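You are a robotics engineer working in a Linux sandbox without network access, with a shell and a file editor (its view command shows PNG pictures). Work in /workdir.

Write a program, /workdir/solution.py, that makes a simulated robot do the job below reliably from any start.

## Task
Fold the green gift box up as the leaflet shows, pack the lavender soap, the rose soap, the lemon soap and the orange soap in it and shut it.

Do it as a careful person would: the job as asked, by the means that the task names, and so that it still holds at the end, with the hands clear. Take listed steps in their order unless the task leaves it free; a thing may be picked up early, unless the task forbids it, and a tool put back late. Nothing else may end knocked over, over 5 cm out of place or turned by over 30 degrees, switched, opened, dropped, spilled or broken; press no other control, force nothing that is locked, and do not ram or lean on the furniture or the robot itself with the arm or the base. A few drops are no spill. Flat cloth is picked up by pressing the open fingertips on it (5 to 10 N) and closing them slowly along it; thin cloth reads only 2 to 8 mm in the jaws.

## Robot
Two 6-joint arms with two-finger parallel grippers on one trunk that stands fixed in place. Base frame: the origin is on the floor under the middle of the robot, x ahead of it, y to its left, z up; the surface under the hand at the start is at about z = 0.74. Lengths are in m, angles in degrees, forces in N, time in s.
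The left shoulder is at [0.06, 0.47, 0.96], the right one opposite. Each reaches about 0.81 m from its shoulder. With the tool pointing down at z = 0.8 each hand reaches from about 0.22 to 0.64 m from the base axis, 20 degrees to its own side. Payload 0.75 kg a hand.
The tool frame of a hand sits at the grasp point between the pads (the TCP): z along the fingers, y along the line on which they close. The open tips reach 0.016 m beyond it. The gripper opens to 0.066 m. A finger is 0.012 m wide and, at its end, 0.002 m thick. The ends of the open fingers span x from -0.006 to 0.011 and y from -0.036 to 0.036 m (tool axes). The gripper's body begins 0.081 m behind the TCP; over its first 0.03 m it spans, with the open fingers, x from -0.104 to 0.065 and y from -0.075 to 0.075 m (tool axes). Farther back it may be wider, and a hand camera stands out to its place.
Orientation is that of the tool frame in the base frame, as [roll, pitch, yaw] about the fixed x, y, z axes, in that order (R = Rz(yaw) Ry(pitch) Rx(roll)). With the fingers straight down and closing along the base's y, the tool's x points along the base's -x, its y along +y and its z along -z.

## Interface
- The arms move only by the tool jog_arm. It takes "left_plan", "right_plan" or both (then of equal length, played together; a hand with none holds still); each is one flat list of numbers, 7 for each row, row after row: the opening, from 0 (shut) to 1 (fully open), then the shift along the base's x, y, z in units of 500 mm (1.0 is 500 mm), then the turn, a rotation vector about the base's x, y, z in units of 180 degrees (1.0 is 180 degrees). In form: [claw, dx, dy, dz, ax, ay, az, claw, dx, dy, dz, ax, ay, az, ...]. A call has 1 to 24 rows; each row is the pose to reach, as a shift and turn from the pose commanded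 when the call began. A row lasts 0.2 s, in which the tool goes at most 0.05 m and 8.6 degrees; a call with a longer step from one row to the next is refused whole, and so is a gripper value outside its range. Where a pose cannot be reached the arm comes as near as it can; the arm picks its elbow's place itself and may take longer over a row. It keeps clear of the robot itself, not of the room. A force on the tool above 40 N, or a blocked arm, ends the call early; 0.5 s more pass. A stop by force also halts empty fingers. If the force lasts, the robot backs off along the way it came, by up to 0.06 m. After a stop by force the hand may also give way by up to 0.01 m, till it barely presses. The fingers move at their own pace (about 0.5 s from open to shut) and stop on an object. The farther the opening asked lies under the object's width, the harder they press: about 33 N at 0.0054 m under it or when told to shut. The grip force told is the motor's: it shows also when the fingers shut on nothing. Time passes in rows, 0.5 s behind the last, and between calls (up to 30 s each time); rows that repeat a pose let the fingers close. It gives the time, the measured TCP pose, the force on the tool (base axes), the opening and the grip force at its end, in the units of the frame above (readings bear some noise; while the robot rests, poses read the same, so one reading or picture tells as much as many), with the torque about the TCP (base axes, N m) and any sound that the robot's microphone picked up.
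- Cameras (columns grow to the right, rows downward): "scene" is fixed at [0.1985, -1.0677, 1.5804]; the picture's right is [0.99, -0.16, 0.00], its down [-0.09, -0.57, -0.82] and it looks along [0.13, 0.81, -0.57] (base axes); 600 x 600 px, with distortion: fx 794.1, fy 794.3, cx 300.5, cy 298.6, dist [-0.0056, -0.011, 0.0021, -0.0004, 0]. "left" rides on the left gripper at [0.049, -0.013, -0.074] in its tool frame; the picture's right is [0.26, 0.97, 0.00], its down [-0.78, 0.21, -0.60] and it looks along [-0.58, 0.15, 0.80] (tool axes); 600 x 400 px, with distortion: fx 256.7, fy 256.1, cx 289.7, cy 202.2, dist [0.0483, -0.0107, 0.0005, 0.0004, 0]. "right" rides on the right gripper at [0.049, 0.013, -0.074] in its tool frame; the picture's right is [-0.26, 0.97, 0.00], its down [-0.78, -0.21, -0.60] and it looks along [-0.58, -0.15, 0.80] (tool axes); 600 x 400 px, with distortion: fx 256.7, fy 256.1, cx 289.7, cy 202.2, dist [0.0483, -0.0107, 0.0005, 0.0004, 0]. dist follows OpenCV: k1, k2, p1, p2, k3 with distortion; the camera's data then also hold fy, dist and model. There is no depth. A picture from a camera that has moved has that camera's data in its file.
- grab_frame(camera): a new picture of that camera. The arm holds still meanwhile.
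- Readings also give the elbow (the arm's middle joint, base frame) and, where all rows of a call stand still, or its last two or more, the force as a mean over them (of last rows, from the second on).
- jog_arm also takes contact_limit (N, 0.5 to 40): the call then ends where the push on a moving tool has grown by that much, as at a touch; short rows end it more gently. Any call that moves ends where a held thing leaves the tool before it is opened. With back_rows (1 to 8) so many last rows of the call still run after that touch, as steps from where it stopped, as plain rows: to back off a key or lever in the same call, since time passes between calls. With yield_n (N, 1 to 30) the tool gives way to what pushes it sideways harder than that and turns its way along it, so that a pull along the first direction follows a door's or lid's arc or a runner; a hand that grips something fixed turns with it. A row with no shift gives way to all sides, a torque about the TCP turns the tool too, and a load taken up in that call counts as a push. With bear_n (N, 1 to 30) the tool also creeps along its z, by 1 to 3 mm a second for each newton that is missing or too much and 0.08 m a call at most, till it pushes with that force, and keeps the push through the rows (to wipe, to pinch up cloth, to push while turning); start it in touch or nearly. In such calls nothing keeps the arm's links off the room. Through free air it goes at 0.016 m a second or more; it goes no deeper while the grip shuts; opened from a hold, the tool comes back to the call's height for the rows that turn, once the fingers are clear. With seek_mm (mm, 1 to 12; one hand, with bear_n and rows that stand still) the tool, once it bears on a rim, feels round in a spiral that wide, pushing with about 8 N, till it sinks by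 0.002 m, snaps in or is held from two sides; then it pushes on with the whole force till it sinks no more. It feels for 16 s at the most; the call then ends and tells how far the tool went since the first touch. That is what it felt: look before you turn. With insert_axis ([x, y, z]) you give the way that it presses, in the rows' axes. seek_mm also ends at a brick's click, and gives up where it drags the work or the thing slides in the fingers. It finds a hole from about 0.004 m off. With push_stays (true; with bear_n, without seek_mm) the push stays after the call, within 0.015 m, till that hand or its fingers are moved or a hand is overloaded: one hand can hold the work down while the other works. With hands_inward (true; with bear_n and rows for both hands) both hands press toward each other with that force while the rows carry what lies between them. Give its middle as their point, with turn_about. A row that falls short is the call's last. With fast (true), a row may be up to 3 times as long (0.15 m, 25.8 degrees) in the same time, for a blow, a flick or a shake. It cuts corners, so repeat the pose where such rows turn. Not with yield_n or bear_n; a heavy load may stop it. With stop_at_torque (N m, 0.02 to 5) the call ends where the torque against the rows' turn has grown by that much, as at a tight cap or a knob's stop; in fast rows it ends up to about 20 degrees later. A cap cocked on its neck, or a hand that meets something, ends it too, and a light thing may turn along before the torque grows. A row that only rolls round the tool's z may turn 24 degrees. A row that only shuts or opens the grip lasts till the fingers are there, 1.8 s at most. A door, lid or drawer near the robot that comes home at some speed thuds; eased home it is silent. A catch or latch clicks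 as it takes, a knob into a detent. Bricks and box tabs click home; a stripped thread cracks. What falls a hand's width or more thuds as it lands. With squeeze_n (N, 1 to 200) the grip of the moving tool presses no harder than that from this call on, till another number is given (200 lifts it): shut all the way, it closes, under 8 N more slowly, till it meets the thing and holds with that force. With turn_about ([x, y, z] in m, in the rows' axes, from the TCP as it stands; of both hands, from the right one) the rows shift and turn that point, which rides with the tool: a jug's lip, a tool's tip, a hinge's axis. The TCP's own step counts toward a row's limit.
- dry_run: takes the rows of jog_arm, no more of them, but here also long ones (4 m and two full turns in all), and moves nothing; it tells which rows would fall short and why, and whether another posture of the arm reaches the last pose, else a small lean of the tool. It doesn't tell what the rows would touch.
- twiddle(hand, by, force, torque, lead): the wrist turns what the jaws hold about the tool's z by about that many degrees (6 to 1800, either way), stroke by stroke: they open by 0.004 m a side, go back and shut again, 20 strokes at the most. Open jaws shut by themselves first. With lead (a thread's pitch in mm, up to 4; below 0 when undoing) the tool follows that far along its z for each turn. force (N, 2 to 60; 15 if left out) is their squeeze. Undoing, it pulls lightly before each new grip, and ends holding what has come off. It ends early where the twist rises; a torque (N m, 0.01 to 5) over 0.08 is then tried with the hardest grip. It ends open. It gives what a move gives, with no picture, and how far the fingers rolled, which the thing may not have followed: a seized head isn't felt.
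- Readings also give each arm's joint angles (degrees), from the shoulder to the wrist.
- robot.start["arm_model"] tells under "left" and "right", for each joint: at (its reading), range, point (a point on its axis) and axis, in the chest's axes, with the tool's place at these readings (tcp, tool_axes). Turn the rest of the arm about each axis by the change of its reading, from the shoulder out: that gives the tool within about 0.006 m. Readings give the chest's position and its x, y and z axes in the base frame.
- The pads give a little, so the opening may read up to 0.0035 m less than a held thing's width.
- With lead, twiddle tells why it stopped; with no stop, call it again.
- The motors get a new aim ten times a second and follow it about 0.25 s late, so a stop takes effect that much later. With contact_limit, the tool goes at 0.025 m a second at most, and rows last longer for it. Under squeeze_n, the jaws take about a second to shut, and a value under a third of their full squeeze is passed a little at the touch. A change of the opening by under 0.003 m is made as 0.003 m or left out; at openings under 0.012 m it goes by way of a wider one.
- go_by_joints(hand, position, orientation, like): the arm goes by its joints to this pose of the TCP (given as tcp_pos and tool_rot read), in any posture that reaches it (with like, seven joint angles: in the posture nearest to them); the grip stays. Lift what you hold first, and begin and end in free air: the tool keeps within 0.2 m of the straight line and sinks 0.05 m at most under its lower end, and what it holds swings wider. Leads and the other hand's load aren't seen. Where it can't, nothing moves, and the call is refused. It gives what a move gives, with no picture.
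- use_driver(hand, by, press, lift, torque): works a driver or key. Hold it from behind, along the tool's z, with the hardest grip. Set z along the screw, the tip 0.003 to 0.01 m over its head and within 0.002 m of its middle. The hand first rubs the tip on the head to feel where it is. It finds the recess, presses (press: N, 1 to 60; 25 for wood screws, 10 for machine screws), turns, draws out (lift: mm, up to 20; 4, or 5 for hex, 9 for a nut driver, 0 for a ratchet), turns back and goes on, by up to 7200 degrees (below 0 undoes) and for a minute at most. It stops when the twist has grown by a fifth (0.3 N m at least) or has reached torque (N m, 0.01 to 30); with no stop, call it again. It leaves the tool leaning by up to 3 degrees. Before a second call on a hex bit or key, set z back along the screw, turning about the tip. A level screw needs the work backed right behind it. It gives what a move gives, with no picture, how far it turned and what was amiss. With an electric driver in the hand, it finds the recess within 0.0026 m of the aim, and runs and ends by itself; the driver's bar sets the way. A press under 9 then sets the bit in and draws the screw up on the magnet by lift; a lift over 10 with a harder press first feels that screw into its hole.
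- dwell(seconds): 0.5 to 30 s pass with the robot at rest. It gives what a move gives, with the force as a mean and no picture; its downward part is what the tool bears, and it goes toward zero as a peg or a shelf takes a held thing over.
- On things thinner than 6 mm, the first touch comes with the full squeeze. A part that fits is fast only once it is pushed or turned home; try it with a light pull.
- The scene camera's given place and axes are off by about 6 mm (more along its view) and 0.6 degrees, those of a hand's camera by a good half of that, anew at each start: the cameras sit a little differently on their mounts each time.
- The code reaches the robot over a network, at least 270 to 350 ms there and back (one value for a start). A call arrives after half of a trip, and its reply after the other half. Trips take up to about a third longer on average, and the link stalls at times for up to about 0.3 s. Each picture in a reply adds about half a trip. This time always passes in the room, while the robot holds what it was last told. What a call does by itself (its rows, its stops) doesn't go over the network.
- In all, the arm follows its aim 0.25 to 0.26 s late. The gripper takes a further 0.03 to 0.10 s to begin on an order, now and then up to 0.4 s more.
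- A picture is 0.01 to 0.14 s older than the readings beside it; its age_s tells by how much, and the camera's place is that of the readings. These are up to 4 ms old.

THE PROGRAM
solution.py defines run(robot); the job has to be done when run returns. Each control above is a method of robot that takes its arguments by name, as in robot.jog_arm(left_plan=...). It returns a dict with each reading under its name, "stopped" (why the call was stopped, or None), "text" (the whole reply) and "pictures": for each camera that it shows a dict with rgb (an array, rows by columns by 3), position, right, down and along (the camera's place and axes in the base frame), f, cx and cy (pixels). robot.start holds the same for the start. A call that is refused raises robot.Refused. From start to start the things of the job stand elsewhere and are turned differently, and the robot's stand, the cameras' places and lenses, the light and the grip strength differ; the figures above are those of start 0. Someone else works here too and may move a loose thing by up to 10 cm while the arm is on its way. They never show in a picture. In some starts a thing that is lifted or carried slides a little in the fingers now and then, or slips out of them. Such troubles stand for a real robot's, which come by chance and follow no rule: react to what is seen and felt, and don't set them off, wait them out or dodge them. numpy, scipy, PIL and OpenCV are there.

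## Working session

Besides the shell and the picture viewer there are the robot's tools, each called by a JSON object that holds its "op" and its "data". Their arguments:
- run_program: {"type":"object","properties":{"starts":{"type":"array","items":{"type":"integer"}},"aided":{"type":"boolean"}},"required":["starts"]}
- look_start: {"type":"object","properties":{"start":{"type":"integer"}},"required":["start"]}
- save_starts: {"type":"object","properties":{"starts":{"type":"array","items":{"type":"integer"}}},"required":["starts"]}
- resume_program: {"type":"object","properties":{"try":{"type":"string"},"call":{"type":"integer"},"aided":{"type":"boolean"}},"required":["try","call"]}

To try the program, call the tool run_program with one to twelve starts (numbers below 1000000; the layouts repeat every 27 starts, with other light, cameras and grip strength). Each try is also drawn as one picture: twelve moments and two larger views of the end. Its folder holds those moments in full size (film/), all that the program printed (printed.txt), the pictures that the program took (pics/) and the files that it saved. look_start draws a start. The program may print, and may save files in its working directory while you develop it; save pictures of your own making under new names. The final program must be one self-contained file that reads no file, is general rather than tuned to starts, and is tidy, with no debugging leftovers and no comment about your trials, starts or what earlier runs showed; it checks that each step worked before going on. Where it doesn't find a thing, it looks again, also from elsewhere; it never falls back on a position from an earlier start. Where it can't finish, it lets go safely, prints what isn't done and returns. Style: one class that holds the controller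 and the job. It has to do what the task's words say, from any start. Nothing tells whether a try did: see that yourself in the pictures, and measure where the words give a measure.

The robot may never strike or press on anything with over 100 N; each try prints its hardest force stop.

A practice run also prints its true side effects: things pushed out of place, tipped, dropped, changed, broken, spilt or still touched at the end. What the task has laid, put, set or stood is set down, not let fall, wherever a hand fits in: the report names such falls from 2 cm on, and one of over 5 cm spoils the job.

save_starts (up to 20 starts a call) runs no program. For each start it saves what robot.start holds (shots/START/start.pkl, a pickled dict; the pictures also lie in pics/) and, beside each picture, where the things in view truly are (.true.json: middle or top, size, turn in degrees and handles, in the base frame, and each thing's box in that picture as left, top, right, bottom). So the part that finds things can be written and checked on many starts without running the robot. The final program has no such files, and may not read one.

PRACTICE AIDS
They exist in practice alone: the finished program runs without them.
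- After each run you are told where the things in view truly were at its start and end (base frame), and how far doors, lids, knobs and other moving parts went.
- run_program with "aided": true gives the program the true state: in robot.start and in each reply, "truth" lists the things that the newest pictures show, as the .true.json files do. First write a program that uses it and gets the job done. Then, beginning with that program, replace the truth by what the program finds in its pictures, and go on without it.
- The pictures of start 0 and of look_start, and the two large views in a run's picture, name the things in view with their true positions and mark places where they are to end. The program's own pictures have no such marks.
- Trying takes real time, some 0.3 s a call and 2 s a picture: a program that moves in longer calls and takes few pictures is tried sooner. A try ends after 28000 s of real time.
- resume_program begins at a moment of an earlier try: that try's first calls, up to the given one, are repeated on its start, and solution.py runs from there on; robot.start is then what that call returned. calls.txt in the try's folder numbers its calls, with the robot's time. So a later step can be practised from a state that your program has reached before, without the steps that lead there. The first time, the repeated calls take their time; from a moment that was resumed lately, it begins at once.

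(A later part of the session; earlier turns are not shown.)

```bash
cd /workdir && cat src/a_head.py src/b_motion.py
```

```text
"""Folds the green gift box from its flat blank, packs the four soaps and shuts it. Lengths are in mm, angles in degrees."""
import itertools
import re
from functools import partial

import cv2
import numpy as np
from scipy import ndimage
from scipy.linalg import block_diag
from scipy.spatial import cKDTree
from scipy.spatial.distance import cdist
from scipy.spatial.transform import Rotation

HANDS = ("left", "right")
OTHER = {"left": "right", "right": "left"}
SHOULDER = {"left": np.array([60, 470, 960.0]), "right": np.array([60, -470, 960.0])}
JOINTS = [0, 1, 3, 4, 5, 6]
STIFFNESS = np.array([3, 2.8, 6.5, 1.0, 0.9, 0.2])
TABLE = 740.0
OPEN = 66.0
UP = np.array([0, 0, 1.0])
DOWN = np.diag([-1.0, 1.0, -1.0])

# What is estimated from the pictures: the box's x, y and yaw, the errors of the joints' readings and of the cameras' mounts.
BOX = slice(0, 3)
OFFSET = {"left": slice(3, 9), "right": slice(9, 15), "scene": slice(0, 0)}
MOUNT = {"left": slice(15, 21), "right": slice(21, 27), "scene": slice(27, 33)}
SPREAD = np.r_[1, 1, 1, [1, 1, 1, 2.5, 2.5, 1.5] * 2, [2.5, 2.5, 2.5, 0.3, 0.3, 0.3] * 2, 5, 5, 8, 0.5, 0.5, 0.5]

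# Where the hands look down from: x, y, height, heading and lean. The low places serve while the blank lies flat.
LOOKOUTS = ({"left": (320, 240, 240, -60, -5), "right": (330, -170, 240, 60, 0)},
            {"left": (330, 60, 250, -15, -10), "right": (400, -350, 250, 0, -10)},
            {"left": (400, 300, 260, -50, -10), "right": (340, -80, 260, 10, -10)})
LOW_LOOKOUTS = ({"left": (380, 330, 130, -85, 25), "right": (380, -20, 130, 85, 5)},
                {"left": (380, 80, 130, 55, 5), "right": (330, -220, 130, 40, 25)},
                {"left": (320, 320, 200, 85, -15), "right": (320, 50, 130, -80, -15)})

# Each soap's colour, as the logarithms of its red and blue against its green, and its place in the box.
SOAPS = {"lavender": (0.18 + 0.41j, (36, 31)), "rose": (0.30 + 0.08j, (-36, 31)),
         "lemon": (0.07 - 0.61j, (36, -23)), "orange": (0.38 - 0.52j, (-36, -23))}

# The states in which the front wall, the back wall and the lid may be found after work on them.
FRONT_GUESSES = [dict(zip(("front wall", "wall top", "inner wall"), angles))
                 for angles in ((90, 90, 90), (53, 30, 5), (45, 60, 50), (15, 15, 0), (0, 0, 0))]
BACK_GUESSES = [{"back wall": angle} for angle in (45, 20, 0)]
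LID_GUESSES = [{"back wall": wall, "lid": lid, "lid flap": flap} for wall, lid, flap in ((90, 90, 88), (85, 75, 70), (60, 50, 55), (45, 10, 50))]


def sin(degrees):
    return np.sin(np.radians(degrees))


def cos(degrees):
    return np.cos(np.radians(degrees))


def bearing(vector):
    return np.degrees(np.arctan2(vector[1], vector[0]))


def rot(vector):
    """Rotation matrix of a rotation vector in radians."""
    return cv2.Rodrigues(np.asarray(vector, float))[0]


def log(matrix):
    """Rotation vector, in radians, of a rotation matrix."""
    return Rotation.from_matrix(matrix).as_rotvec()


def yawed(degrees):
    return rot([0, 0, np.radians(degrees)])


def mirrored(half):
    return half + [(-u, v) for u, v in half[::-1]]


def make_panels():
    """The blank, in mm about the middle of its base: parent, hinge point, way out from it, outline."""
    panels = {
        "base": (None, None, None, mirrored([(86.5, -76.5), (86.5, 76.5)])),
        "front wall": ("base", (0, -76.5), (0, -1), mirrored([(86.5, -124.75), (86.5, -76.5)])),
        "wall top": ("front wall", (0, -124.75), (0, -1), mirrored([(84, -131.5), (84.3, -124.75)])),
        "inner wall": ("wall top", (0, -131.5), (0, -1), mirrored([(81.2, -178), (84, -131.5)])),
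        "back wall": ("base", (0, 76.5), (0, 1), mirrored([(86, 76.5), (86, 124.75)])),
        "lid": ("back wall", (0, 124.75), (0, 1), mirrored([(82.5, 124.75), (82, 267.7)])),
        "lid flap": ("lid", (0, 267.7), (0, 1), mirrored([(76.5, 267.7), (65.2, 307.4)]))}
    for name, sign in (("left", -1), ("right", 1)):
        for part, parent, hinge, way, outline in (
                ("side", "base", (86.5, 0), (1, 0), [(86.5, -73.2), (135, -73.2), (135, 73.2), (86.5, 73.2)]),
                ("front ear", name + " side", (111, -73.2), (0, -1),
                 [(89.5, -73.2), (89.5, -133.4), (123.2, -133.5), (133.2, -113.2), (133, -73.2)]),
                ("back ear", name + " side", (111, 73.2), (0, 1),
                 [(89.5, 73.2), (132.7, 73.2), (132.8, 109.1), (122.6, 129.2), (89.5, 129.3)]),
                ("tab", "inner wall", (47, -178), (0, -1), [(29, -178), (32, -181), (62, -181), (65, -178)]),
                ("lid wing", "lid", (82, 205), (1, 0),
                 [(82, 131.9), (90.3, 133.6), (100.9, 141.1), (112.5, 157.3), (121.8, 175.5), (121.6, 245.8), (82, 260.9)])):
            hinge, way, *outline = [(sign * u, v) for u, v in [hinge, way] + outline[::sign]]
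            panels[f"{name} {part}"] = (parent, hinge, way, outline)
    return panels


PANELS = make_panels()


def folded(angles):
    """Turn and shift of each panel's middle plane in the box's frame, for the given crease angles."""
    places = {"base": (np.eye(3), np.array([0, 0, 1.5]))}
    for name, (parent, hinge, way, _) in PANELS.items():
        if parent:
            frame, shift = places[parent]
            turn = rot(np.array([way[1], -way[0], 0]) * np.radians(angles.get(name, 0)))
            pivot = np.array([*hinge, 0])
            places[name] = (frame @ turn, shift + frame @ (pivot - turn @ pivot))
    return places


def make_slabs():
    """For each panel: the planes that bound it, points along its edges with their directions, and the same for the
    middles of its cut faces."""
    slabs = {}
    for name, (*_, outline) in PANELS.items():
        corners = np.c_[outline, np.zeros(len(outline))]
        sides = np.roll(corners, -1, 0) - corners
        lengths = np.linalg.norm(sides, axis=1)
        normals = np.cross(sides / lengths[:, None], [0, 0, 1])
        normals *= np.sign(np.sum(normals * (corners - corners.mean(0)), 1))[:, None]
        planes = np.vstack([np.c_[normals, np.sum(normals * corners, 1)], [0, 0, 1, 1.5], [0, 0, -1, 1.5]])
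        rim = [(*(corner + side * share + [0, 0, face]), *(side / length))
               for corner, side, length in zip(corners, sides, lengths) for face in (-1.5, 1.5)
               for share in (np.arange(int(length / 3) + 1) + 0.5) / (int(length / 3) + 1)]
        rim = np.array(rim)
        cuts = rim[rim[:, 2] > 0] * [1, 1, 0, 1, 1, 1]
        for other, (parent, hinge, way, _) in PANELS.items():
            if parent and name in (other, parent):
                cuts = cuts[np.abs((cuts[:, :2] - hinge) @ way) > 0.1]
        slabs[name] = planes, rim, cuts
    return slabs


SLABS = make_slabs()


class GiftBoxPacker:
    """The arms' controller, the reading of the pictures, and the job.

    A pose is a TCP, the tool's axes and an opening. The box's own frame lies in the middle of its base, with its first
    axis toward the right side and its second toward the lid."""

    def __init__(self, robot):
        self.robot, self.reading = robot, robot.start
        self.chain, self.aim, self.bias, self.push = {}, {}, {}, {}
        self.opening, self.goal, self.force, self.strain = {}, {}, {}, {}
        for hand in HANDS:
            model = robot.start["arm_model"][hand]
            chest, axes = SHOULDER[hand] * UP, np.array(model["axis"])[JOINTS]
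            self.chain[hand] = dict(
                zero=np.radians(np.array(model["at"])[JOINTS]),
                points=np.array(model["point"])[JOINTS] * 1000 + chest,
                axes=axes / np.linalg.norm(axes, axis=1)[:, None],
                tcp=np.array(model["tcp"]) * 1000 + chest,
                frame=rot(log(np.array(model["tool_axes"]).T)),
                limits=np.radians(np.array(model["range"])[JOINTS]))
            self.aim[hand], self.goal[hand] = self.joints(hand), self.joints(hand)
            self.bias[hand], self.push[hand], self.strain[hand] = np.zeros((3, 6))
            self.force[hand], self.opening[hand] = np.zeros(3), self.width(hand)
        self.white = {camera: self.cast(picture) for camera, picture in robot.start["pictures"].items()}
        self.state, self.doubt = np.zeros(len(SPREAD)), np.diag(SPREAD ** 2)
        self.angles, self.locked = dict.fromkeys(PANELS, 0.0), set()
        self.views, self.soaps, self.carried = [], {}, None
        self.clicks, self.calibrated, self.secured = 0, False, False

    # ---------------------------------------------------------------- the arms

    def joints(self, hand):
        return np.radians(np.array(self.reading[hand + "_joint angles"])[JOINTS])

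    def width(self, hand):
        return self.reading[hand + "_width"] * 1000

    def offset(self, hand):
        return np.radians(self.state[OFFSET[hand]])

    def forward(self, hand, q):
        """TCP, tool axes and Jacobian of an arm at the joint angles q."""
        chain = self.chain[hand]
        frame, shift, axes, points = np.eye(3), np.zeros(3), [], []
        for axis, point, angle in zip(chain["axes"], chain["points"], q - chain["zero"]):
            axes.append(frame @ axis)
            points.append(frame @ point + shift)
            turn = rot(axis * angle)
            shift = shift + frame @ (point - turn @ point)
            frame = frame @ turn
        tcp = frame @ chain["tcp"] + shift
        axes = np.array(axes)
        return tcp, frame @ chain["frame"], np.vstack([np.cross(axes, tcp - points).T, axes.T])

    def inverse(self, hand, tcp, frame, q):
        """Joint angles near q that give a pose."""
        weight = np.array([1, 1, 1, 200, 200, 200.0])
        for _ in range(40):
            at, axes, jacobian = self.forward(hand, q)
            error = np.r_[tcp - at, log(frame @ axes.T)] * weight
            if np.abs(error).max() < 0.01:
                return q
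            jacobian = jacobian * weight[:, None]
            step = np.linalg.solve(jacobian.T @ jacobian + np.eye(6), jacobian.T @ error)
            q = np.clip(q + step * min(1, 0.3 / np.abs(step).max()), *self.chain[hand]["limits"].T)
        raise RuntimeError(f"the {hand} hand does not reach {tcp.round()}")

    def reaches(self, hand, pose):
        """Whether a pose leaves the wrist well within reach, and clear of the trunk."""
        wrist = pose[0] - 200 * pose[1][:, 2]
        return wrist[0] > 250 and 240 < np.linalg.norm(wrist - SHOULDER[hand]) < 590

    def tool(self, hand):
        """The pose that a hand is in."""
        return (*self.forward(hand, self.joints(hand) + self.offset(hand))[:2], self.opening[hand])

    def target(self, hand):
        """The pose that a hand was sent to."""
        return (*self.forward(hand, self.goal[hand] + self.offset(hand))[:2], self.opening[hand])

    def tip(self, hand, finger=0):
        tcp, frame, _ = self.tool(hand)
        return tcp + frame @ [3.5, finger * self.width(hand) / 2, 16]

    def trace(self, hand, way, pace):
        """Joint readings and openings, row by row, along straight legs through the given poses."""
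        (tcp, frame, opening), q, rows = self.target(hand), self.goal[hand] + self.offset(hand), []
        for to, axes, width in way:
            turn = log(axes @ frame.T)
            count = int(np.ceil(max(np.linalg.norm(to - tcp) / pace, np.degrees(np.linalg.norm(turn)) / min(6, pace / 3), 1e-3)))
            for k in np.arange(1, count + 1) / count:
                q = self.inverse(hand, tcp + k * (to - tcp), rot(k * turn) @ frame, q)
                rows.append((q - self.offset(hand), opening + k * (width - opening)))
            tcp, frame, opening = to, axes, width
        return rows

    def move(self, ways, pace=22.0, free=(), forces=None, **options):
        """Takes the hands through poses, pace mm a row, while what their fingertips push with changes to the given
        forces. From the hands that are free of any contact it learns how far their joints lag."""
        forces = forces or {}
        plans = {hand: [(self.goal[hand], self.opening[hand])] for hand in forces}
        plans.update({hand: self.trace(hand, way, pace) for hand, way in ways.items()})
        change = {hand: forces.get(hand, self.force[hand]) - self.force[hand] for hand in plans}
        count = max(max(len(plans[hand]), int(np.linalg.norm(change[hand]) / 4) + 1) for hand in plans)
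        last, steps = {hand: (self.aim[hand], self.opening[hand]) for hand in plans}, []
        for k in range(count):
            step = {hand: self.lead(hand, *rows[min(k, len(rows) - 1)], self.force[hand] + change[hand] / count)
                    for hand, rows in plans.items()}
            parts = 1
            for hand in plans:
                (a, axes, _), (b, turned, _) = self.forward(hand, last[hand][0]), self.forward(hand, step[hand][0])
                parts = int(np.ceil(max(parts, np.linalg.norm(b - a) / 45, np.degrees(np.linalg.norm(log(turned @ axes.T))) / 7.5)))
            for share in np.arange(1, parts + 1) / parts:
                steps.append({hand: [a + share * (b - a) for a, b in zip(last[hand], step[hand])] for hand in plans})
            last = step
        for first in range(0, len(steps), 24):
            self.play(steps[first:first + 24], options)
        for hand in free:
            self.bias[hand] += 0.2 * (self.joints(hand) - self.goal[hand]) * (np.abs(self.push[hand]) == 1)

    def go(self, hand, *way, pace=8, free=False, force=None, **options):
        """Moves one hand."""
        self.move({hand: way}, pace, [hand] if free else [], None if force is None else {hand: force}, **options)

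    def lead(self, hand, goal, opening, force):
        """The aim that takes the soft joints to a goal against the arm's weight, their friction and a force."""
        _, axes, jacobian = self.forward(hand, goal)
        lever = (np.cross(jacobian[3:].T, 130 * axes[:, 2])[:, 2] - jacobian[2]) / 1000
        torque = (jacobian[:3].T + np.cross(jacobian[3:].T, 16 * axes[:, 2])) @ force / 1000
        sag = np.array([0, -0.2, 0.35, -0.03, 0.03, 0]) + lever * [0, 3.4, 0, 6.3, 4, 0]
        band = np.array([0.18, 0.33 + 1.9 * abs(lever[1] - torque[1] / 25), 0.45, 0.17, 0.26, 0.17])
        band *= 1 + 0.02 * np.linalg.norm(force)
        strain = torque / STIFFNESS
        step = np.degrees(goal - self.goal[hand]) + strain - self.strain[hand]
        self.push[hand] = np.clip(self.push[hand] + step / 0.15, -1, 1)
        self.goal[hand], self.opening[hand], self.force[hand], self.strain[hand] = goal, opening, force, strain
        return goal - self.bias[hand] + np.radians(strain - sag + band * self.push[hand]), opening

    def call(self, control, **arguments):
        try:
            self.reading = control(**arguments)
        except self.robot.Refused as refusal:
            raise RuntimeError(str(refusal)) from refusal
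        self.clicks += str(self.reading.get("heard")).count("click")

    def play(self, steps, options):
        """Sends rows of joint aims and openings. Where they are cut short, it goes on from where the hands are."""
        arguments = {}
        for hand in steps[0]:
            tcp, frame, _ = self.forward(hand, self.aim[hand])
            flat = []
            for aim, opening in (step[hand] for step in steps):
                to, axes, _ = self.forward(hand, aim)
                flat += [min(max(opening / OPEN, 0), 1), *((to - tcp) / 500), *(log(axes @ frame.T) / np.pi)]
            arguments[hand + "_plan"] = [float(value) for value in flat]
        self.call(self.robot.jog_arm, **arguments, **options)
        why = self.reading["stopped"] or ("a row fell short" if "short" in self.reading["text"] else "")
        row = re.search(r"row (\d+)", why)
        for hand, (aim, opening) in steps[min(int(row.group(1)), len(steps)) - 1 if row else -1].items():
            self.aim[hand] = aim
            if why:
                self.goal[hand], self.strain[hand], self.push[hand] = self.joints(hand), np.zeros(6), np.zeros(6)
                resting, _ = self.lead(hand, self.joints(hand), opening, np.zeros(3))
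                if hand in why or OTHER[hand] not in why:
                    self.aim[hand] = resting
        if why:
            raise RuntimeError(why)

    def anchor(self, hand, pose):
        """Goes to a pose by the joints; the commanded pose is exactly known from then on."""
        tcp, frame, _ = pose
        aim = self.inverse(hand, tcp, frame, self.chain[hand]["zero"])
        self.call(self.robot.go_by_joints, hand=hand, position=(tcp / 1000).tolist(), like=np.insert(np.degrees(aim), 2, 0).tolist(),
                  orientation=Rotation.from_matrix(frame).as_euler("xyz", degrees=True).tolist())
        self.aim[hand] = aim
        self.goal[hand], self.push[hand] = self.joints(hand), np.zeros(6)
        self.force[hand], self.strain[hand] = np.zeros(3), np.zeros(6)

    def wait(self, seconds):
        self.call(self.robot.dwell, seconds=seconds)
```

```bash
cd /workdir && cat src/c_see.py
```

```text
    # ---------------------------------------------------------------- the pictures

    @property
    def box(self):
        return self.state[BOX]

    def world(self, points, box=None):
        x, y, yaw = self.box if box is None else box
        return np.asarray(points, float) @ yawed(yaw).T + [x, y, TABLE]

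    def local(self, points):
        return (np.asarray(points, float) - [*self.box[:2], TABLE]) @ yawed(self.box[2])

    def cast(self, picture):
        """A camera's colour cast, from a picture that shows mostly the table."""
        pixels = picture["rgb"][picture["rgb"].max(2) < 253].astype(float)
        logs = np.log(pixels[pixels.min(1) >= np.percentile(pixels.min(1), 85)] + 8)
        return np.median(logs - logs[:, 1:2], 0)

    def grab(self, camera):
        """A new picture with what is needed of it: its tints, where it shows card or bare table, and the card's edges."""
        picture = self.robot.grab_frame(camera=camera)["pictures"][camera]
        image = cv2.GaussianBlur(picture["rgb"].astype(np.float32), (0, 0), 0.8)
        logs, light, peak = np.log(image + 8), image.min(2), image.max(2)
        level, tint = np.percentile(light, 93), logs - logs[..., 1:2] - self.white[camera]
        green = ndimage.binary_opening((tint[..., 0] < -0.3) & (tint[..., 2] < -0.1), np.ones((3, 3)))
        bare = (np.abs(tint).max(2) < 0.13) & (light > 0.4 * level) | (peak > 250) & (light > 200)
        view = dict(camera=camera, picture=picture, green=green, bare=bare, place=np.array(picture["position"]) * 1000,
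                    tint=(tint[..., 0] + 1j * tint[..., 2]) * (peak > 0.3 * level),
                    axes=rot(log(np.c_[picture["right"], picture["down"], picture["along"]])),
                    joints=self.joints(camera) if camera in HANDS else None)
        slope = np.dstack([cv2.Sobel(image[..., 0], cv2.CV_32F, *order) for order in ((1, 0), (0, 1))]) / 8
        steep = np.linalg.norm(slope, axis=2)
        y, x = np.nonzero(ndimage.binary_dilation(green, iterations=4) & (steep > 4))
        at, normal = np.c_[x, y], slope[y, x] / steep[y, x, None]

        def beside(field, distance):
            return ndimage.map_coordinates(field.astype(np.float32), (at + distance * normal).T[::-1], order=1)

        before, here, after = beside(steep, -1), steep[y, x], beside(steep, 1)
        keep = (here > before) & (here >= after) & (beside(bare, 4) > 0.6) & (beside(green, -4) > 0.6)
        edges = (at + normal * (0.5 * (before - after) / (before - 2 * here + after - 1e-6))[:, None])[keep]
        step = len(edges) // 500 + 1
        view["edges"], view["normals"] = self.rays(view, edges[::step])[:, :2] * picture["f"], normal[keep][::step]
        brown = (tint[..., 0] - 1.7 * tint[..., 2] > 0.4) & (tint[..., 0] > -0.2) & (image[..., 0] > 0.15 * level)
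        brown &= ~ndimage.maximum_filter(ndimage.minimum_filter(brown, 11), 19) & ndimage.maximum_filter(green, 11)
        cuts = np.argwhere(brown)[:, ::-1]
        view["cuts"] = self.rays(view, cuts[::len(cuts) // 300 + 1])[:, :2] * picture["f"]
        return view

    def rays(self, view, pixels):
        picture = view["picture"]
        lens = np.array([[picture["f"], 0, picture["cx"]], [0, picture["fy"], picture["cy"]], [0, 0, 1]])
        if not len(pixels):
            return np.zeros((0, 3))
        flat = cv2.undistortPoints(np.asarray(pixels, float)[:, None], lens, np.array(picture["dist"], float))[:, 0]
        return np.c_[flat, np.ones(len(flat))]

    def camera(self, view, state):
        """Where the camera of a view truly was, and its axes."""
        mount = state[MOUNT[view["camera"]]]
        place, axes = view["place"] + view["axes"] @ mount[:3], view["axes"] @ rot(np.radians(mount[3:]))
        if view["joints"] is not None:
            tcp, frame, _ = self.forward(view["camera"], view["joints"])
            true_tcp, true_frame, _ = self.forward(view["camera"], view["joints"] + np.radians(state[OFFSET[view["camera"]]]))
            turn = true_frame @ frame.T
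            place, axes = true_tcp + turn @ (place - tcp), turn @ axes
        return place, axes

    def sample(self, view, field, points):
        """A field's values where a picture shows the given points, and zero where it does not."""
        (place, axes), picture = self.camera(view, self.state), view["picture"]
        x, y, z = np.moveaxis((points - place) @ axes, -1, 0)
        z = np.maximum(z, 1)
        square = np.minimum((x * x + y * y) / (z * z), 3)
        scale = picture["f"] * (1 + square * (picture["dist"][0] + square * picture["dist"][1])) / z
        rows, columns = y * scale + picture["cy"] + 1.5, x * scale + picture["cx"] + 1.5
        return np.pad(field, 1)[np.clip(rows, 0, field.shape[0] + 1).astype(int), np.clip(columns, 0, field.shape[1] + 1).astype(int)]

    def seen_from(self, view, state, angles):
        """Each panel's turn and shift in the camera's frame."""
        place, axes = self.camera(view, state)
        turn, shift = axes.T @ yawed(state[2]), axes.T @ ([*state[:2], TABLE] - place)
        return {name: (turn @ frame, turn @ origin + shift) for name, (frame, origin) in folded(angles).items()}

    def depths(self, panels, rays):
        """How far ahead each of a camera's rays meets the first panel."""
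        first = np.full(len(rays), np.inf)
        for name, (frame, shift) in panels.items():
            planes = SLABS[name][0]
            normals = planes[:, :3] @ frame.T
            rate = normals @ rays.T
            depth = (planes[:, 3] + normals @ shift)[:, None] / (rate + 1e-12)
            enter, leave = np.where(rate < 0, depth, 0).max(0), np.where(rate < 0, np.inf, depth).min(0)
            first = np.minimum(first, np.where(enter < leave, enter, np.inf))
        return first

    def moved(self, panels, owners, points):
        frames, shifts = (np.array(part)[owners] for part in zip(*panels.values()))
        return np.einsum("nij,nj->ni", frames, points) + shifts

    def lines(self, view, panels, kind):
        """The panels' outline (kind 1) or cut faces (kind 2) as a camera would see them: owner, point, pixel, normal."""
        focus = view["picture"]["f"]
        owners = np.concatenate([np.full(len(SLABS[name][kind]), k) for k, name in enumerate(panels)])
        rim = np.vstack([SLABS[name][kind] for name in panels])
        points, ways = self.moved(panels, owners, rim[:, :3]), self.moved(panels, owners, rim[:, :3] + rim[:, 3:])
        keep = points[:, 2] > 0.45 * np.linalg.norm(points, axis=1)
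        owners, rim, points, ways = owners[keep], rim[keep], points[keep], ways[keep]
        rays = points / points[:, 2:]
        normals = np.cross(ways / ways[:, 2:] - rays, UP)
        normals /= np.linalg.norm(normals, axis=1)[:, None] + 1e-12
        if kind == 1:
            ahead, behind = (self.depths(panels, rays + normals * sign * 0.25 / focus) < np.inf for sign in (1, -1))
            normals[ahead] *= -1
            keep = ahead != behind
        else:
            keep = self.depths(panels, rays) > points[:, 2] - 2
        return owners[keep], rim[keep, :3], rays[keep, :2] * focus, normals[keep, :2]

    def matches(self, view, panels, scale):
        """Pairs the edges and cut faces in a picture with the nearest ones of the panels."""
        found = []
        for kind, seen, facing, worth in ((1, view["edges"], view["normals"], 1), (2, view["cuts"], 0 * view["cuts"], 0.4)):
            owners, points, pixels, normals = self.lines(view, panels, kind)
            if len(pixels) and len(seen):
                stretch = (15 + 2 * scale) * (kind == 1)
                apart, nearest = cKDTree(np.c_[pixels, stretch * normals]).query(np.c_[seen, stretch * facing])
                found.append((seen, owners[nearest], points[nearest], normals[nearest],
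                              worth * (apart < 10 + 3 * scale), np.full(len(seen), scale + 2.0 * (kind == 2))))
        return [np.concatenate(part) for part in zip(*found)]

    def fit(self, views, angles, loose, doubt):
        """Fits the state and the loose creases, each with its spread, to the outlines seen."""
        size = len(self.state)
        prior = np.r_[self.state, [angles[name] for name in loose]]
        trust = block_diag(np.linalg.inv(doubt), np.diag(np.array(list(loose.values()), float) ** -2))
        values, indices = prior.copy(), np.arange(len(prior))

        def creases(trial):
            return {**angles, **dict(zip(loose, trial[size:]))}

        for scale in np.repeat((25, 12, 6, 3, 1.5, 1, 1), 2):
            known, pull = trust.copy(), trust @ (prior - values)
            for view in views:
                matches = self.matches(view, self.seen_from(view, values, creases(values)), scale)
                if not matches:
                    continue
                seen, owners, points, normals, worth, width = matches

                def miss(trial):
                    at = self.moved(self.seen_from(view, trial, creases(trial)), owners, points)
                    return np.sum((seen - at[:, :2] / at[:, 2:] * view["picture"]["f"]) * normals, 1)

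                error, slopes = miss(values), np.zeros((len(seen), len(values)))
                for k in np.r_[indices[BOX], indices[MOUNT[view["camera"]]], indices[OFFSET[view["camera"]]], indices[size:]]:
                    slopes[:, k] = (error - miss(values + 0.02 * (indices == k))) / 0.02
                weight = worth / (1 + (error / width) ** 2) ** 2 / (12 * min(scale, 3) ** 2)
                known += slopes.T @ (slopes * weight[:, None])
                pull += slopes.T @ (error * weight)
            values += np.linalg.solve(known, pull)
        return values[:size], np.linalg.inv(known)[:size, :size], creases(values)

    def misfit(self, views, state, angles):
        """The share of the card's pixels that a state and crease angles do not explain. Green things apart from the
        box and white things inside it do not count."""
        wrong = total = 40
        for view in views:
            y, x = np.mgrid[:view["green"].shape[0]:5, :view["green"].shape[1]:5].reshape(2, -1)
            covered = self.depths(self.seen_from(view, state, angles), self.rays(view, np.c_[x, y])) < np.inf
            for mask, right in ((view["green"], covered), (view["bare"], ~covered)):
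                patch = ndimage.label(mask)[0][y, x]
                share = np.bincount(patch, right) / np.maximum(np.bincount(patch), 1)
                amiss = np.sum((patch > 0) & (share[patch] > 0.1) & ~right)
                wrong, total = wrong + amiss, total + amiss
            total += np.sum(covered & view["green"][y, x])
        return wrong / total

    def stray(self, views, state, angles):
        """The share of the cut faces in pictures that lie where the box would have none."""
        apart = [cdist(view["cuts"], self.lines(view, self.seen_from(view, state, angles), 2)[2]).min(1, initial=99) for view in views]
        return np.mean(np.r_[np.concatenate(apart), [0] * 30] > 4)

    def explain(self, views, guesses, moved, limit):
        """Fits the box to pictures, starting from each guess of some creases in turn, and takes the best fit over if it
        is good enough."""
        doubt = self.doubt + np.diag(np.r_[moved, moved, moved / 4, [0.05] * 12, [0] * 18] ** 2)
        loose = {name: 6 for name, angle in self.angles.items() if abs(angle) > 3 and name not in self.locked}
        fits = [self.fit(views, {**self.angles, **guess}, {**loose, **dict.fromkeys(guess, 12)}, doubt) for guess in guesses or [{}]]
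        misfits = [self.misfit(views, state, angles) for state, _, angles in fits]
        self.note(misfits=misfits, fits=fits)
        if min(misfits) < limit:
            scores = [misfit + 0.06 * self.stray(views, state, angles) + 3e-5 * sum(abs(angles[name] - self.angles[name]) for name in PANELS)
                      for misfit, (state, _, angles) in zip(misfits, fits)]
            self.state, self.doubt, self.angles = fits[np.argmin(scores)]
        return min(misfits) < limit

    def look(self, hand, guesses=(), moved=6):
        """Measures the box from near by with a hand's camera."""
        if not self.explain([self.grab(hand)], guesses, moved, 0.25):
            raise RuntimeError("the box is not as it was")

    def search(self, views):
        """Puts the box where on the table its panels cover the most card and the least bare table."""
        points = []
        for name, (frame, shift) in folded(self.angles).items():
            rim = SLABS[name][1][::16, :3]
            points.extend((0.85 * rim + 0.15 * rim.mean(0)) @ frame.T + shift)
        grid, best = np.mgrid[200:620:10, -160:380:10, :1].reshape(3, -1).T, -np.inf
        for yaw in range(-70, 71, 5):
            cloud = self.world(points, (0, 0, yaw)) + grid[:, None]
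            score = sum(self.sample(view, view["green"].astype(int) - view["bare"], cloud).sum(1) for view in views)
            if score.max() > best:
                best, self.box[:] = score.max(), (*grid[score.argmax(), :2], yaw)

    def learn(self, miss, noise):
        """Corrects the state by a measurement, given as what any state misses it by. Wild ones are left out."""
        error = miss(self.state)
        slopes = np.array([error - miss(self.state + 0.02 * unit) for unit in np.eye(len(self.state))]).T / 0.02
        trust = np.linalg.inv(slopes @ self.doubt @ slopes.T + noise ** 2 * np.eye(len(error)))
        self.note(learnt=(error, trust))
        if error @ trust @ error < 25:
            gain = self.doubt @ slopes.T @ trust
            self.state, self.doubt = self.state + gain @ error, self.doubt - gain @ slopes @ self.doubt

    def feel(self, hand, height):
        """Takes in that the lowest corner of a hand's fingers rests on a surface."""
        corners = np.array([(x, sign * (self.width(hand) / 2 + 2), 16) for x in (-1, 8) for sign in (1, -1)])

        def miss(state):
            tcp, frame, _ = self.forward(hand, self.joints(hand) + np.radians(state[OFFSET[hand]]))
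            return np.array([TABLE + height - tcp[2] - (corners @ frame[2]).min()])
        self.learn(miss, 1)

    def sight_fingers(self, hand, views):
        """Takes in where a hand's camera sees the corners of its open fingertips."""
        view = next(view for view in views if view["camera"] == hand)
        light = np.max([other["picture"]["rgb"].max(2) for other in views if other["camera"] == hand], 0)
        light, picture = cv2.GaussianBlur(light.astype(np.float32), (0, 0), 0.8), view["picture"]
        for sign in (1, -1):
            def ray(state):
                tcp, frame, _ = self.forward(hand, view["joints"] + np.radians(state[OFFSET[hand]]))
                place, axes = self.camera(view, state)
                point = (tcp + frame @ [8.3, sign * 33.7, 16] - place) @ axes
                return point[:2] / point[2]
            x, y = (ray(self.state) * picture["f"] + [picture["cx"] - 35, picture["cy"] - 35]).astype(int)
            patch = light[y:y + 70, x:x + 70]
            dark = np.argwhere(ndimage.binary_opening(patch < 1.3 * np.percentile(patch, 10) + 12))[:, ::-1] + [x, y]
            ahead = dark @ [-sign * (1 if (sign < 0) == (hand == "left") else 0.3), -1]
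            seen = self.rays(view, [dark[np.argsort(-ahead)[:3]].mean(0)])[0, :2]
            self.learn(lambda state: (seen - ray(state)) * picture["f"], 1.5)

    def soaps_in(self, view, floor=0):
        """The x, y and yaw of each soap that a picture shows whole: two ends of its colour that span its size."""
        (place, axes), found = self.camera(view, self.state), {}
        for name, (colour, _) in SOAPS.items():
            ratio = view["tint"] / colour
            patches = ndimage.label(ndimage.binary_opening((ratio.real > 0.5) & (np.abs(np.angle(ratio, deg=True)) < 15)))[0]
            sizes, ends, best = np.bincount(patches.ravel()), [], 7
            for label in [label for label in np.argsort(-sizes)[:9] if label and sizes[label] > 25]:
                rays = self.rays(view, np.argwhere(patches == label)[:, ::-1]) @ axes.T
                if rays[:, 2].max() < -0.3:
                    ends.append((place + rays * (TABLE + floor + 9 - place[2]) / rays[:, 2:])[:, :2].astype(np.float32))
            for one, other in itertools.combinations(ends, 2):
                centre, size, yaw = cv2.minAreaRect(np.vstack([one, other]))
                between = yawed(yaw)[:2, :2].T @ (one.mean(0) - other.mean(0))
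                if abs(between[1]) > abs(between[0]):
                    size, between, yaw = size[::-1], between[::-1], yaw + 90
                flanks = np.abs(yawed(yaw)[:2, :2].T @ (centre - place[:2])) * 18 / (place[2] - TABLE - floor - 9)
                miss = np.abs(size - 0.85 * flanks - (59, 39)).max()
                if miss < best and 40 < abs(between[0]) < 58 and abs(between[1]) < 5:
                    best, found[name] = miss, np.array([*centre, (yaw + 90) % 180 - 90])
        return found
```

```bash
cd /workdir && cat src/d_hands.py src/f_job.py src/z_aid.py
```

```text
    # ---------------------------------------------------------------- the hands at the table

    def place(self, point, heading, side=0, back=0, opening=0, finger=0):
        """The pose that puts the end of a finger on a point, with the hand leaning sideways and back."""
        frame = yawed(heading) @ DOWN @ rot([np.radians(side), 0, 0]) @ rot([0, -np.radians(back), 0])
        return point + 4.5 * abs(sin(back)) * UP - frame @ [3.5, finger * opening / 2, 16], frame, opening

    def pose(self, point, heading, *lean, **grip):
        """The same in the box's frame."""
        return self.place(self.world(point), self.box[2] + heading, *lean, **grip)

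    def natural(self, hand, point):
        """A pose for the shut fingertips that leans toward the hand's shoulder as far as the reach asks."""
        way = (point - SHOULDER[hand])[:2]
        return self.place(point, bearing(way), 0, np.degrees(np.arcsin(np.clip((np.linalg.norm(way) - 558) / 216, sin(10), 0.8))))

    def shifted(self, pose, height):
        return (pose[0] + height * UP, *pose[1:])

    def above(self, hand, pose, height=110):
        """The way up from where a hand is and over to above a pose."""
        return [self.shifted(end, max(TABLE + height - end[0][2], 0)) for end in (self.target(hand), pose)]

    def lookout(self, hand, spots=LOOKOUTS[0]):
        x, y, height, heading, back = spots[hand]
        return self.place(np.array([x, y, TABLE + height]), heading, 0, back, OPEN)

    def rest(self, spots=LOOKOUTS[0]):
        self.move({hand: self.above(hand, self.lookout(hand, spots), 130) for hand in HANDS}, 40, HANDS)

    def survey(self, guesses=(), soaps=()):
        """Looks down on the table, also from elsewhere, until the box and the soaps asked for are found."""
        found = False
        for spots in LOOKOUTS:
            self.rest(spots)
            views = [self.grab(hand) for hand in HANDS]
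            if not found:
                found = self.box.any() and self.explain(views, guesses, 12, 0.06)
            if not found:
                self.search(views)
                found = self.explain(views, guesses, 20, 0.1 if spots is LOOKOUTS[0] else 0.2)
            if any(name not in self.soaps for name in soaps):
                views.insert(0, self.grab("scene"))
            self.views = views + self.views[:10]
            for view in views:
                self.soaps.update(self.soaps_in(view))
            self.note(survey=found)
            if found and all(name in self.soaps for name in soaps):
                return
        raise RuntimeError("a soap is not to be seen" if found else "the box is not to be seen")

    def recover(self):
        """Puts down or lets go of what the hands hold, and takes them clear."""
        def attempt(action, *arguments, **options):
            try:
                action(*arguments, **options)
            except RuntimeError as trouble:
                print(f"While letting go: {trouble}")
        if self.carried is not None and self.width("right") > 12:
            attempt(self.put_down, self.carried, 74)
        self.carried, self.secured = None, False
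        for hand in HANDS:
            tcp, frame, opening = self.tool(hand)
            opening = max(opening, min(self.width(hand) + 10, OPEN)) if self.width(hand) > 1.5 else opening
            attempt(self.go, hand, (tcp, frame, opening), force=np.zeros(3), squeeze_n=200)
            attempt(self.go, hand, (tcp - 45 * frame[:, 2], frame, opening))
        for hand in HANDS:
            attempt(self.go, hand, self.above(hand, self.target(hand), 170)[0], pace=20)
        for hand in HANDS:
            attempt(self.anchor, hand, self.lookout(hand))

    def bear(self, force, *hands):
        self.move({}, forces=dict.fromkeys(hands, -force * UP))

    def press(self, poses, force, height=3):
        """Sets fingertips down on something of a known height, and presses on it."""
        self.move({hand: self.above(hand, pose) + [self.shifted(pose, 25)] for hand, pose in poses.items()}, 30, poses)
        self.move({hand: [pose] for hand, pose in poses.items()}, 7)
        self.bear(force, *poses)
        for hand in poses:
            self.feel(hand, height)

    def release(self, *hands):
        poses = {hand: self.tool(hand) for hand in hands}
        self.move({hand: [pose] for hand, pose in poses.items()}, forces=dict.fromkeys(hands, np.zeros(3)))
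        self.move({hand: [self.shifted(pose, by) for by in (3, 12, 40)] for hand, pose in poses.items()}, 10)

    def hold(self, hand, spot, lean, force):
        """Pins the box under a hand's shut fingertips."""
        self.press({hand: self.pose((*spot, 3), *lean)}, force)

    def draw(self, hand, goal):
        """Draws the box to a place under the fingertips that pin it."""
        force, start, shift, (tcp, frame, _) = self.force[hand], self.tip(hand)[:2], goal - self.box[:2], self.target(hand)
        self.go(hand, (tcp + [*shift, 0], frame, 0), force=np.array([*(3 * shift / np.linalg.norm(shift)), -10]))
        self.move({}, forces={hand: force})
        self.box[:2] += self.tip(hand)[:2] - start

    def slide(self, goal, spots):
        """Slides the box to a pose under fingertips pressed on the given spots."""
        self.press({hand: self.natural(hand, self.world((*spot, 3))) for hand, spot in spots.items()}, 8)
        count = int(np.abs((goal - self.box) * [1, 1, 3]).max() / 12) + 1
        boxes = np.linspace(self.box, goal, count + 1)[1:]
        self.move({hand: [self.natural(hand, self.world((*spot, 3), box)) for box in boxes] for hand, spot in spots.items()})
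        self.note("slid", "left")
        self.box[:] = goal
        self.release(*spots)

    def bring(self, goal, slack):
        """Clears the room round a pose, and slides the box to within some slack of it."""
        spots = (160, -150) if self.angles["front wall"] < 10 else (200, -25)
        for _ in range(5):
            self.clear_room()
            miss = goal - self.box
            if (np.abs(miss) < slack).all():
                return
            unturned = np.array([goal[0] if abs(miss[2]) < 15 else min(goal[0], self.box[0]), goal[1], self.box[2]])
            if np.linalg.norm(unturned - self.box) > 70 or abs(miss[2]) < slack[2]:
                self.slide(unturned, {"left": (0, 25)})
            else:
                self.slide(goal + 0.2 * miss * UP, {hand: (np.clip(300 - self.world((0, v, 0))[0], 0, 65), v) for hand, v in zip(HANDS, spots)})
            self.survey()
        raise RuntimeError("the box does not slide into place")

    # ---------------------------------------------------------------- the soaps

    def on_soap(self, soap, height, opening=0):
        """The pose whose fingertips are on either side of a soap, at a height."""
        return self.place(np.array([*soap[:2], TABLE + height]), soap[2], opening=opening)

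    def footprint(self, soap, fingers=False):
        points = [(u, v, 0) for u in range(-30, 31, 12) for v in (-20, -7, 7, 20)] + fingers * [(0, 38, 0), (0, -38, 0)]
        return self.world(points, soap)

    def in_reach(self, soap):
        return self.reaches("right", self.on_soap(soap, 6))

    def is_aside(self, soap):
        return self.footprint(soap)[:, 1].max() < -300 and self.in_reach(soap)

    def free_spot(self, name):
        """A bare place for a soap, clear of the folding and of the other soaps."""
        others = [soap for other, soap in self.soaps.items() if other != name]
        for yaw, y, x in itertools.product((0, 45, -45, 90), (-350, -365, -335, -380, -395), range(300, 620, 10)):
            spot = np.array([x, y, yaw], float)
            room = self.footprint(spot, True)
            gaps = [min(cdist(room, self.footprint(soap)).min(), cdist(room[:-2], self.footprint(soap, True)).min()) for soap in others]
            if (min(gaps, default=99) > 16 and self.is_aside(spot)
                    and np.mean(sum(self.sample(view, view["bare"], room) for view in self.views) > 0) > 0.95):
                return spot
        raise RuntimeError(f"there is no room for the {name} soap")

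    def approach(self, name):
        """Looks at a soap from near by, wherever it now is. One that lies too far off is drawn nearer under a fingertip."""
        for _ in range(7):
            if name not in self.soaps:
                self.survey(soaps=[name])
            thought = self.soaps.pop(name)
            hand = "right" if np.linalg.norm((thought - SHOULDER["right"])[:2]) < 690 or thought[1] < 15 else "left"
            if np.linalg.norm(self.target(OTHER[hand])[0][:2] - thought[:2]) < 300:
                self.rest({hand: LOOKOUTS[0][hand], OTHER[hand]: (320, SHOULDER[OTHER[hand]][1] * 0.7, 210, 0, -10)})
            way = (thought - SHOULDER[hand])[:2]
            beyond = way * max(1 - 585 / np.linalg.norm(way), 0)
            hover = self.on_soap((*(thought[:2] - beyond), bearing(way) if np.linalg.norm(beyond) > 6 else thought[2]), 80, OPEN)
            self.go(hand, *self.above(hand, hover, 96), pace=40, free=True)
            self.soaps.update(self.soaps_in(self.grab(hand)))
            self.note(soap=name)
            soap = self.soaps.get(name)
            if soap is None or np.linalg.norm(soap[:2] - thought[:2]) > 20:
                continue
            if hand == "right" and self.in_reach(soap):
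                soap[2] = thought[2] + (soap[2] - thought[2] + 90) % 180 - 90
                return
            shift = (min(soap[0], 510), -25) - soap[:2] if hand == "left" else -way * (1 - 560 / np.linalg.norm(way))
            poses = [self.natural(hand, np.array([*point, TABLE + 18])) for point in np.linspace(soap[:2], soap[:2] + shift, 6)]
            self.press({hand: poses[0]}, 5, 18)
            self.go(hand, *poses[1:], pace=12)
            self.release(hand)
            soap[:2] += shift
        raise RuntimeError(f"the {name} soap cannot be got at")

    def pick_up(self, name):
        soap = self.soaps.pop(name)
        self.go("right", self.on_soap(soap, 40, 62), pace=25, free=True)
        self.go("right", self.on_soap(soap, 6, 62), pace=12)
        self.go("right", self.on_soap(soap, 6), squeeze_n=15)
        self.note(("soap", round(self.width("right"), 1)), "right")
        if not 34 < self.width("right") < 46:
            raise RuntimeError(f"the {name} soap is not between the fingers")
        self.carried = soap
        self.go("right", self.on_soap(soap, 40), pace=15)

    def put_down(self, spot, height, floor=0):
        """Carries the soap over to a spot at a height, sets it down and lets go."""
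        self.go("right", *self.above("right", self.on_soap(spot, height), height + 16), pace=30)
        if self.width("right") < 12:
            raise RuntimeError("the soap has slipped out")
        self.go("right", self.on_soap(spot, floor + 5), pace=10)
        self.go("right", self.on_soap(spot, floor + 5, 47), squeeze_n=200)
        self.carried = None
        self.go("right", self.on_soap(spot, 30, 47), self.on_soap(spot, 85, 47), pace=15)

    def clear_room(self):
        """Lays aside the soaps that are in the way of the folding."""
        for _ in range(10):
            names = [name for name, soap in self.soaps.items() if not self.is_aside(soap)]
            if not names:
                return
            name = min(names, key=lambda name: self.soaps[name][1])
            self.approach(name)
            if not self.is_aside(self.soaps[name]):
                spot = self.free_spot(name)
                self.pick_up(name)
                self.put_down(spot, 40)
                self.soaps[name] = spot
            if all(map(self.is_aside, self.soaps.values())):
                self.survey(soaps=SOAPS)
        raise RuntimeError("the soaps do not stay aside")

    def pack(self, name):
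        """Puts a soap in its place in the box, and looks that it lies there."""
        self.approach(name)
        self.pick_up(name)
        self.go("right", self.pose((0, -170, 45), 0), self.pose((0, -125, 80), 0), pace=30)
        self.look("right", moved=4)
        self.put_down(np.array([*self.world((*SOAPS[name][1], 0))[:2], self.box[2]]), 74, 3)
        self.go("right", self.pose((15, -10, 125), 0, 0, -10, OPEN), pace=25, free=True)
        self.soaps.update(self.soaps_in(self.grab("right"), 3))
        self.note(soap=name)

    def is_packed(self, name):
        return name in self.soaps and (np.abs(self.local(self.footprint(self.soaps[name]))[:, :2]) < (88, 76)).all()

    # ---------------------------------------------------------------- the job

    def begin(self):
        """Looks at the blank from all round, which finds it and the errors of the joints and cameras."""
        for hand in HANDS:
            self.anchor(hand, self.lookout(hand))
        views = []
        for spots in LOW_LOOKOUTS + LOOKOUTS[::-1]:
            self.rest(spots)
            views += [self.grab(hand) for hand in HANDS]
        views.append(self.grab("scene"))
        for hand in HANDS:
            self.sight_fingers(hand, views)
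        self.search(views[-7:])
        self.calibrated = self.explain(views, (), 30, 0.08)
        self.views = views
        for view in views[-1:] + views[-7:-1]:
            self.soaps.update(self.soaps_in(view))
        self.survey(soaps=SOAPS)

    def steps(self):
        """The job: for each step what it is, how it is done, what shows that it is done, and what it may have left."""
        def least(angle, *names):
            return lambda: min(self.angles[name] for name in names) > angle

        def anywhere(name):
            return [{name: angle} for angle in (85, 45, 5)]
        yield "find the box and the soaps", self.begin, lambda: self.calibrated and len(self.soaps) == len(SOAPS), ()
        for side in HANDS[::-1]:
            yield f"fold the {side} side up", partial(self.fold_side, side), least(73, side + " side"), self.side_guesses(side)
        for end in ("front", "back"):
            yield f"turn the {end} ears in", partial(self.fold_ears, end), least(72, *self.ear_guesses(end)[0]), self.ear_guesses(end)
        yield "fold the front wall up", self.raise_front, least(35, "front wall"), FRONT_GUESSES[1:]
        yield "fold the inner wall down", self.tuck_front, self.is_tray, FRONT_GUESSES
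        yield "fold the back wall up", self.raise_back, least(28, "back wall"), BACK_GUESSES
        for side in HANDS[::-1]:
            yield f"fold the lid's {side} wing", partial(self.fold_wing, side), least(86, side + " lid wing"), anywhere(side + " lid wing")
        yield "fold the lid's flap", self.fold_flap, least(38, "lid flap"), anywhere("lid flap")
        for name in SOAPS:
            yield f"pack the {name} soap", partial(self.pack, name), partial(self.is_packed, name), ()
        yield "shut the lid", self.shut, least(80, "back wall", "lid"), LID_GUESSES

    def achieve(self, what, step, done, guesses):
        """Does a step, and again where it did not work; tells whether it is done."""
        for _ in range(4):
            try:
                step()
            except RuntimeError as trouble:
                print(f"Trying to {what}: {trouble}")
                self.recover()
                try:
                    self.survey(guesses)
                except RuntimeError as lost:
                    print(f"Looking again: {lost}")
                    continue
            if done():
                return True
        return False

    def work(self):
        steps = list(self.steps())
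        for count, step in enumerate(steps):
            if not self.achieve(*step):
                self.recover()
                print("Not done: " + "; ".join(what for what, *_ in steps[count:]))
                return
        print("The box is folded, packed and shut.")


def run(robot):
    GiftBoxPacker(robot).work()


import json,builtins,pickle,glob,os,time,traceback
def print(*a): builtins.print(*a,file=open('log.txt','a')) if not os.environ.get('FAKE') else builtins.print(*a)
np.set_printoptions(precision=0,suppress=True,linewidth=200)
def short(n): return ''.join(w[0] for w in n.split())
def vec(v): return ','.join('%d'%round(x) for x in v)
class Aid(GiftBoxPacker):
    kept=0; tang={}; noted={}; tsoap={}; pics=[]
    def truth(s):
        for t in s.reading.get('truth',[]):
            if t['name'].endswith('soap') and 'centre' in t and 'goal' not in t['name']: s.tsoap={**s.tsoap,t['name'][:-5]:t}
        T={t['name'][15:]:t for t in s.reading.get('truth',[]) if 'gift' in t['name']}
        s.tang=ang={**s.tang,**{k:t['now'] for k,t in T.items() if 'now' in t}}
        F=folded(ang); A=[];B=[]
        for k,t in T.items():
            if 'pivot' in t and k in('front wall','back wall','left side','right side','lid','lid flap','inner wall'):
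                R,sh=F[k]; A.append((R@[*PANELS[k][1],0]+sh)[:2]); B.append(np.array(t['pivot'][:2])*1000)
        if '' in T: A.append([0,0]); B.append(np.array(T['']['centre'][:2])*1000)
        if len(A)<3: return s.box,ang,None
        A=np.array(A)@[1,1j]; B=np.array(B)@[1,1j]; r=np.sum((B-B.mean())*np.conj(A-A.mean())); r/=abs(r); c=B.mean()-r*A.mean()
        return np.array([c.real,c.imag,np.degrees(np.angle(r))]),ang,T.get('',{}).get('tilt')
    def explain(s,views,guesses,moved,limit):
        pre=(s.state.copy(),s.doubt.copy(),dict(s.angles),set(s.locked))
        ok=GiftBoxPacker.explain(s,views,guesses,moved,limit); s.kept+=1
        if 'truth' in s.reading: s.reading={**s.reading,'truth':s.robot.last.get('truth',s.reading['truth'])}
        box,ang,tilt=s.truth(); st,_,an=(s.state,0,s.angles) if ok else s.fits[int(np.argmin(s.mis))]
        pickle.dump(dict(views=[(v['camera'],{**v['picture'],'rgb':cv2.imencode('.png',v['picture']['rgb'])[1]},v['joints']) for v in views],args=(guesses,moved,limit),pre=pre,white=s.white,chain=s.chain,truth=(box,ang,tilt)),open('v%03d.pkl'%s.kept,'wb'))
        print('LOOK' if ok else 'BAD',s.kept,''.join(v['camera'][0] for v in views),vec(st[BOX]),'err',vec(st[BOX]-box),'mis','/'.join('%.2f'%m for m in s.mis).replace('0.','.'),' '.join(f'{short(k)}={an.get(k,0):.0f}/{ang.get(k,0):.0f}' for k in PANELS if k not in s.locked and max(abs(an.get(k,0)),abs(ang.get(k,0)))>3),'tilt %s'%tilt if tilt else '')
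        return ok
    def sinfo(s,k):
        t=s.tsoap.get(k); p=s.soaps.get(k)
        if p is None: return k[:3]+' unseen'+(' true %s'%vec([*np.array(t['centre'])*1000,t['yaw'],t['tilt']]) if t else '')
        return k[:3]+' '+vec(p)+('(%s)'%vec([*(p[:2]-np.array(t['centre'][:2])*1000),(p[2]-t['yaw']+90)%180-90]) if t else '')
    def note(s,tag=None,h=None,finger=0,misfits=None,fits=None,survey=None,soap=None,learnt=None):
        if learnt:
            e,t=learnt
            if e@t@e>9: print('   learn',np.round(e,1).tolist(),'chi %.0f'%(e@t@e))
            return
        if misfits: s.mis,s.fits=misfits,fits; return
        if os.environ.get('FAKE'): return
        if 'truth' in s.reading: s.reading={**s.reading,'truth':s.robot.last.get('truth',s.reading['truth'])}
        box,ang,tilt=s.truth()
        if soap: print('   soap',s.sinfo(soap)); return
        if survey is not None:
            o=' '.join(s.sinfo(k) for k in SOAPS)
            if s.stage<2 or s.stage>10: print('   soaps',o)
            return
        ch={k:v for k,v in ang.items() if abs(v-s.noted.get(k,0))>1.9}; s.noted={**s.noted,**ch}
        g=s.target(h)[0]; p=s.tool(h)[0]; o=[h[0].upper(),vec(finger()) if finger else vec((s.tip(h)-[*box[:2],TABLE])@yawed(box[2])),'lag',vec((p-g)@yawed(box[2]))]
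        F=[np.linalg.norm(s.reading[k+'_wrist_force']) for k in HANDS]
        if max(F)>33: o+=['F',vec(F)]
        print('  ',str(tag).replace(' ',''),*o,'d',vec(np.r_[(box[:2]-s.box[:2])@yawed(box[2])[:2,:2],box[2]-s.box[2]]),' '.join(f'{short(k)}={v:.0f}' for k,v in ch.items()),'tilt %s'%tilt if tilt else '')
    def recover(s):
        print('RECOVER t',s.reading['time_s'],'|'.join(l.split(', line ')[1].split('\n')[0].replace(', in ',':') for l in traceback.format_tb(__import__('sys').exc_info()[2])[1:5])); s.snap(); GiftBoxPacker.recover(s)
    def snap(s,*cams):
        for c in cams or ('scene',): s.robot.grab_frame(camera=c)
class Ear:
    def __init__(s,r): s.r=r; s.last=s.start=r.start; s.Refused=r.Refused; s.seen=set()
    def __getattr__(s,n):
        def f(**k):
            s.last=r=getattr(s.r,n)(**k)
            odd={k:v for k,v in r.items() if not k.startswith(('left','right','chest','time','truth','text','pictures','stopped','taken','stops'))}
            if odd: print('      HEARD',n,str(odd)[:200])
            return r
        return f
def run(robot):
    robot=Ear(robot); t0=time.time()
    if robot.start['time_s']>0:
        for f in sorted(glob.glob('/workdir/runs/*/st_%.1f.pkl'%robot.start['time_s']))[::-1]:
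            d=pickle.load(open(f,'rb'))
            if np.abs(np.array(d['at'])-robot.start['left_joint angles']).max()<.3: break
        s=Aid.__new__(Aid); s.__dict__=d; s.robot=robot; s.reading=robot.start
    else:
        s=Aid(robot); s.stage=0
    for step in list(s.steps())[s.stage:LAST]:
        print('==',s.stage,step[0])
        try: ok=s.achieve(*step) if TRIES>1 else (step[1](),step[2]())[1]
        except Exception: print(traceback.format_exc()[-900:]); break
        if not ok: print('FAILED',step[0]); break
        s.stage+=1; s.snap(); s.wait(.5); s.at=s.reading['left_joint angles']
        print('== saved',s.stage,'t',s.reading['time_s'],'real %d'%(time.time()-t0))
        pickle.dump({k:(v[:2] if k=='views' else v) for k,v in s.__dict__.items() if k not in('robot','reading')},open('st_%.1f.pkl'%s.reading['time_s'],'wb'))
    else: print('ALL DONE')
```

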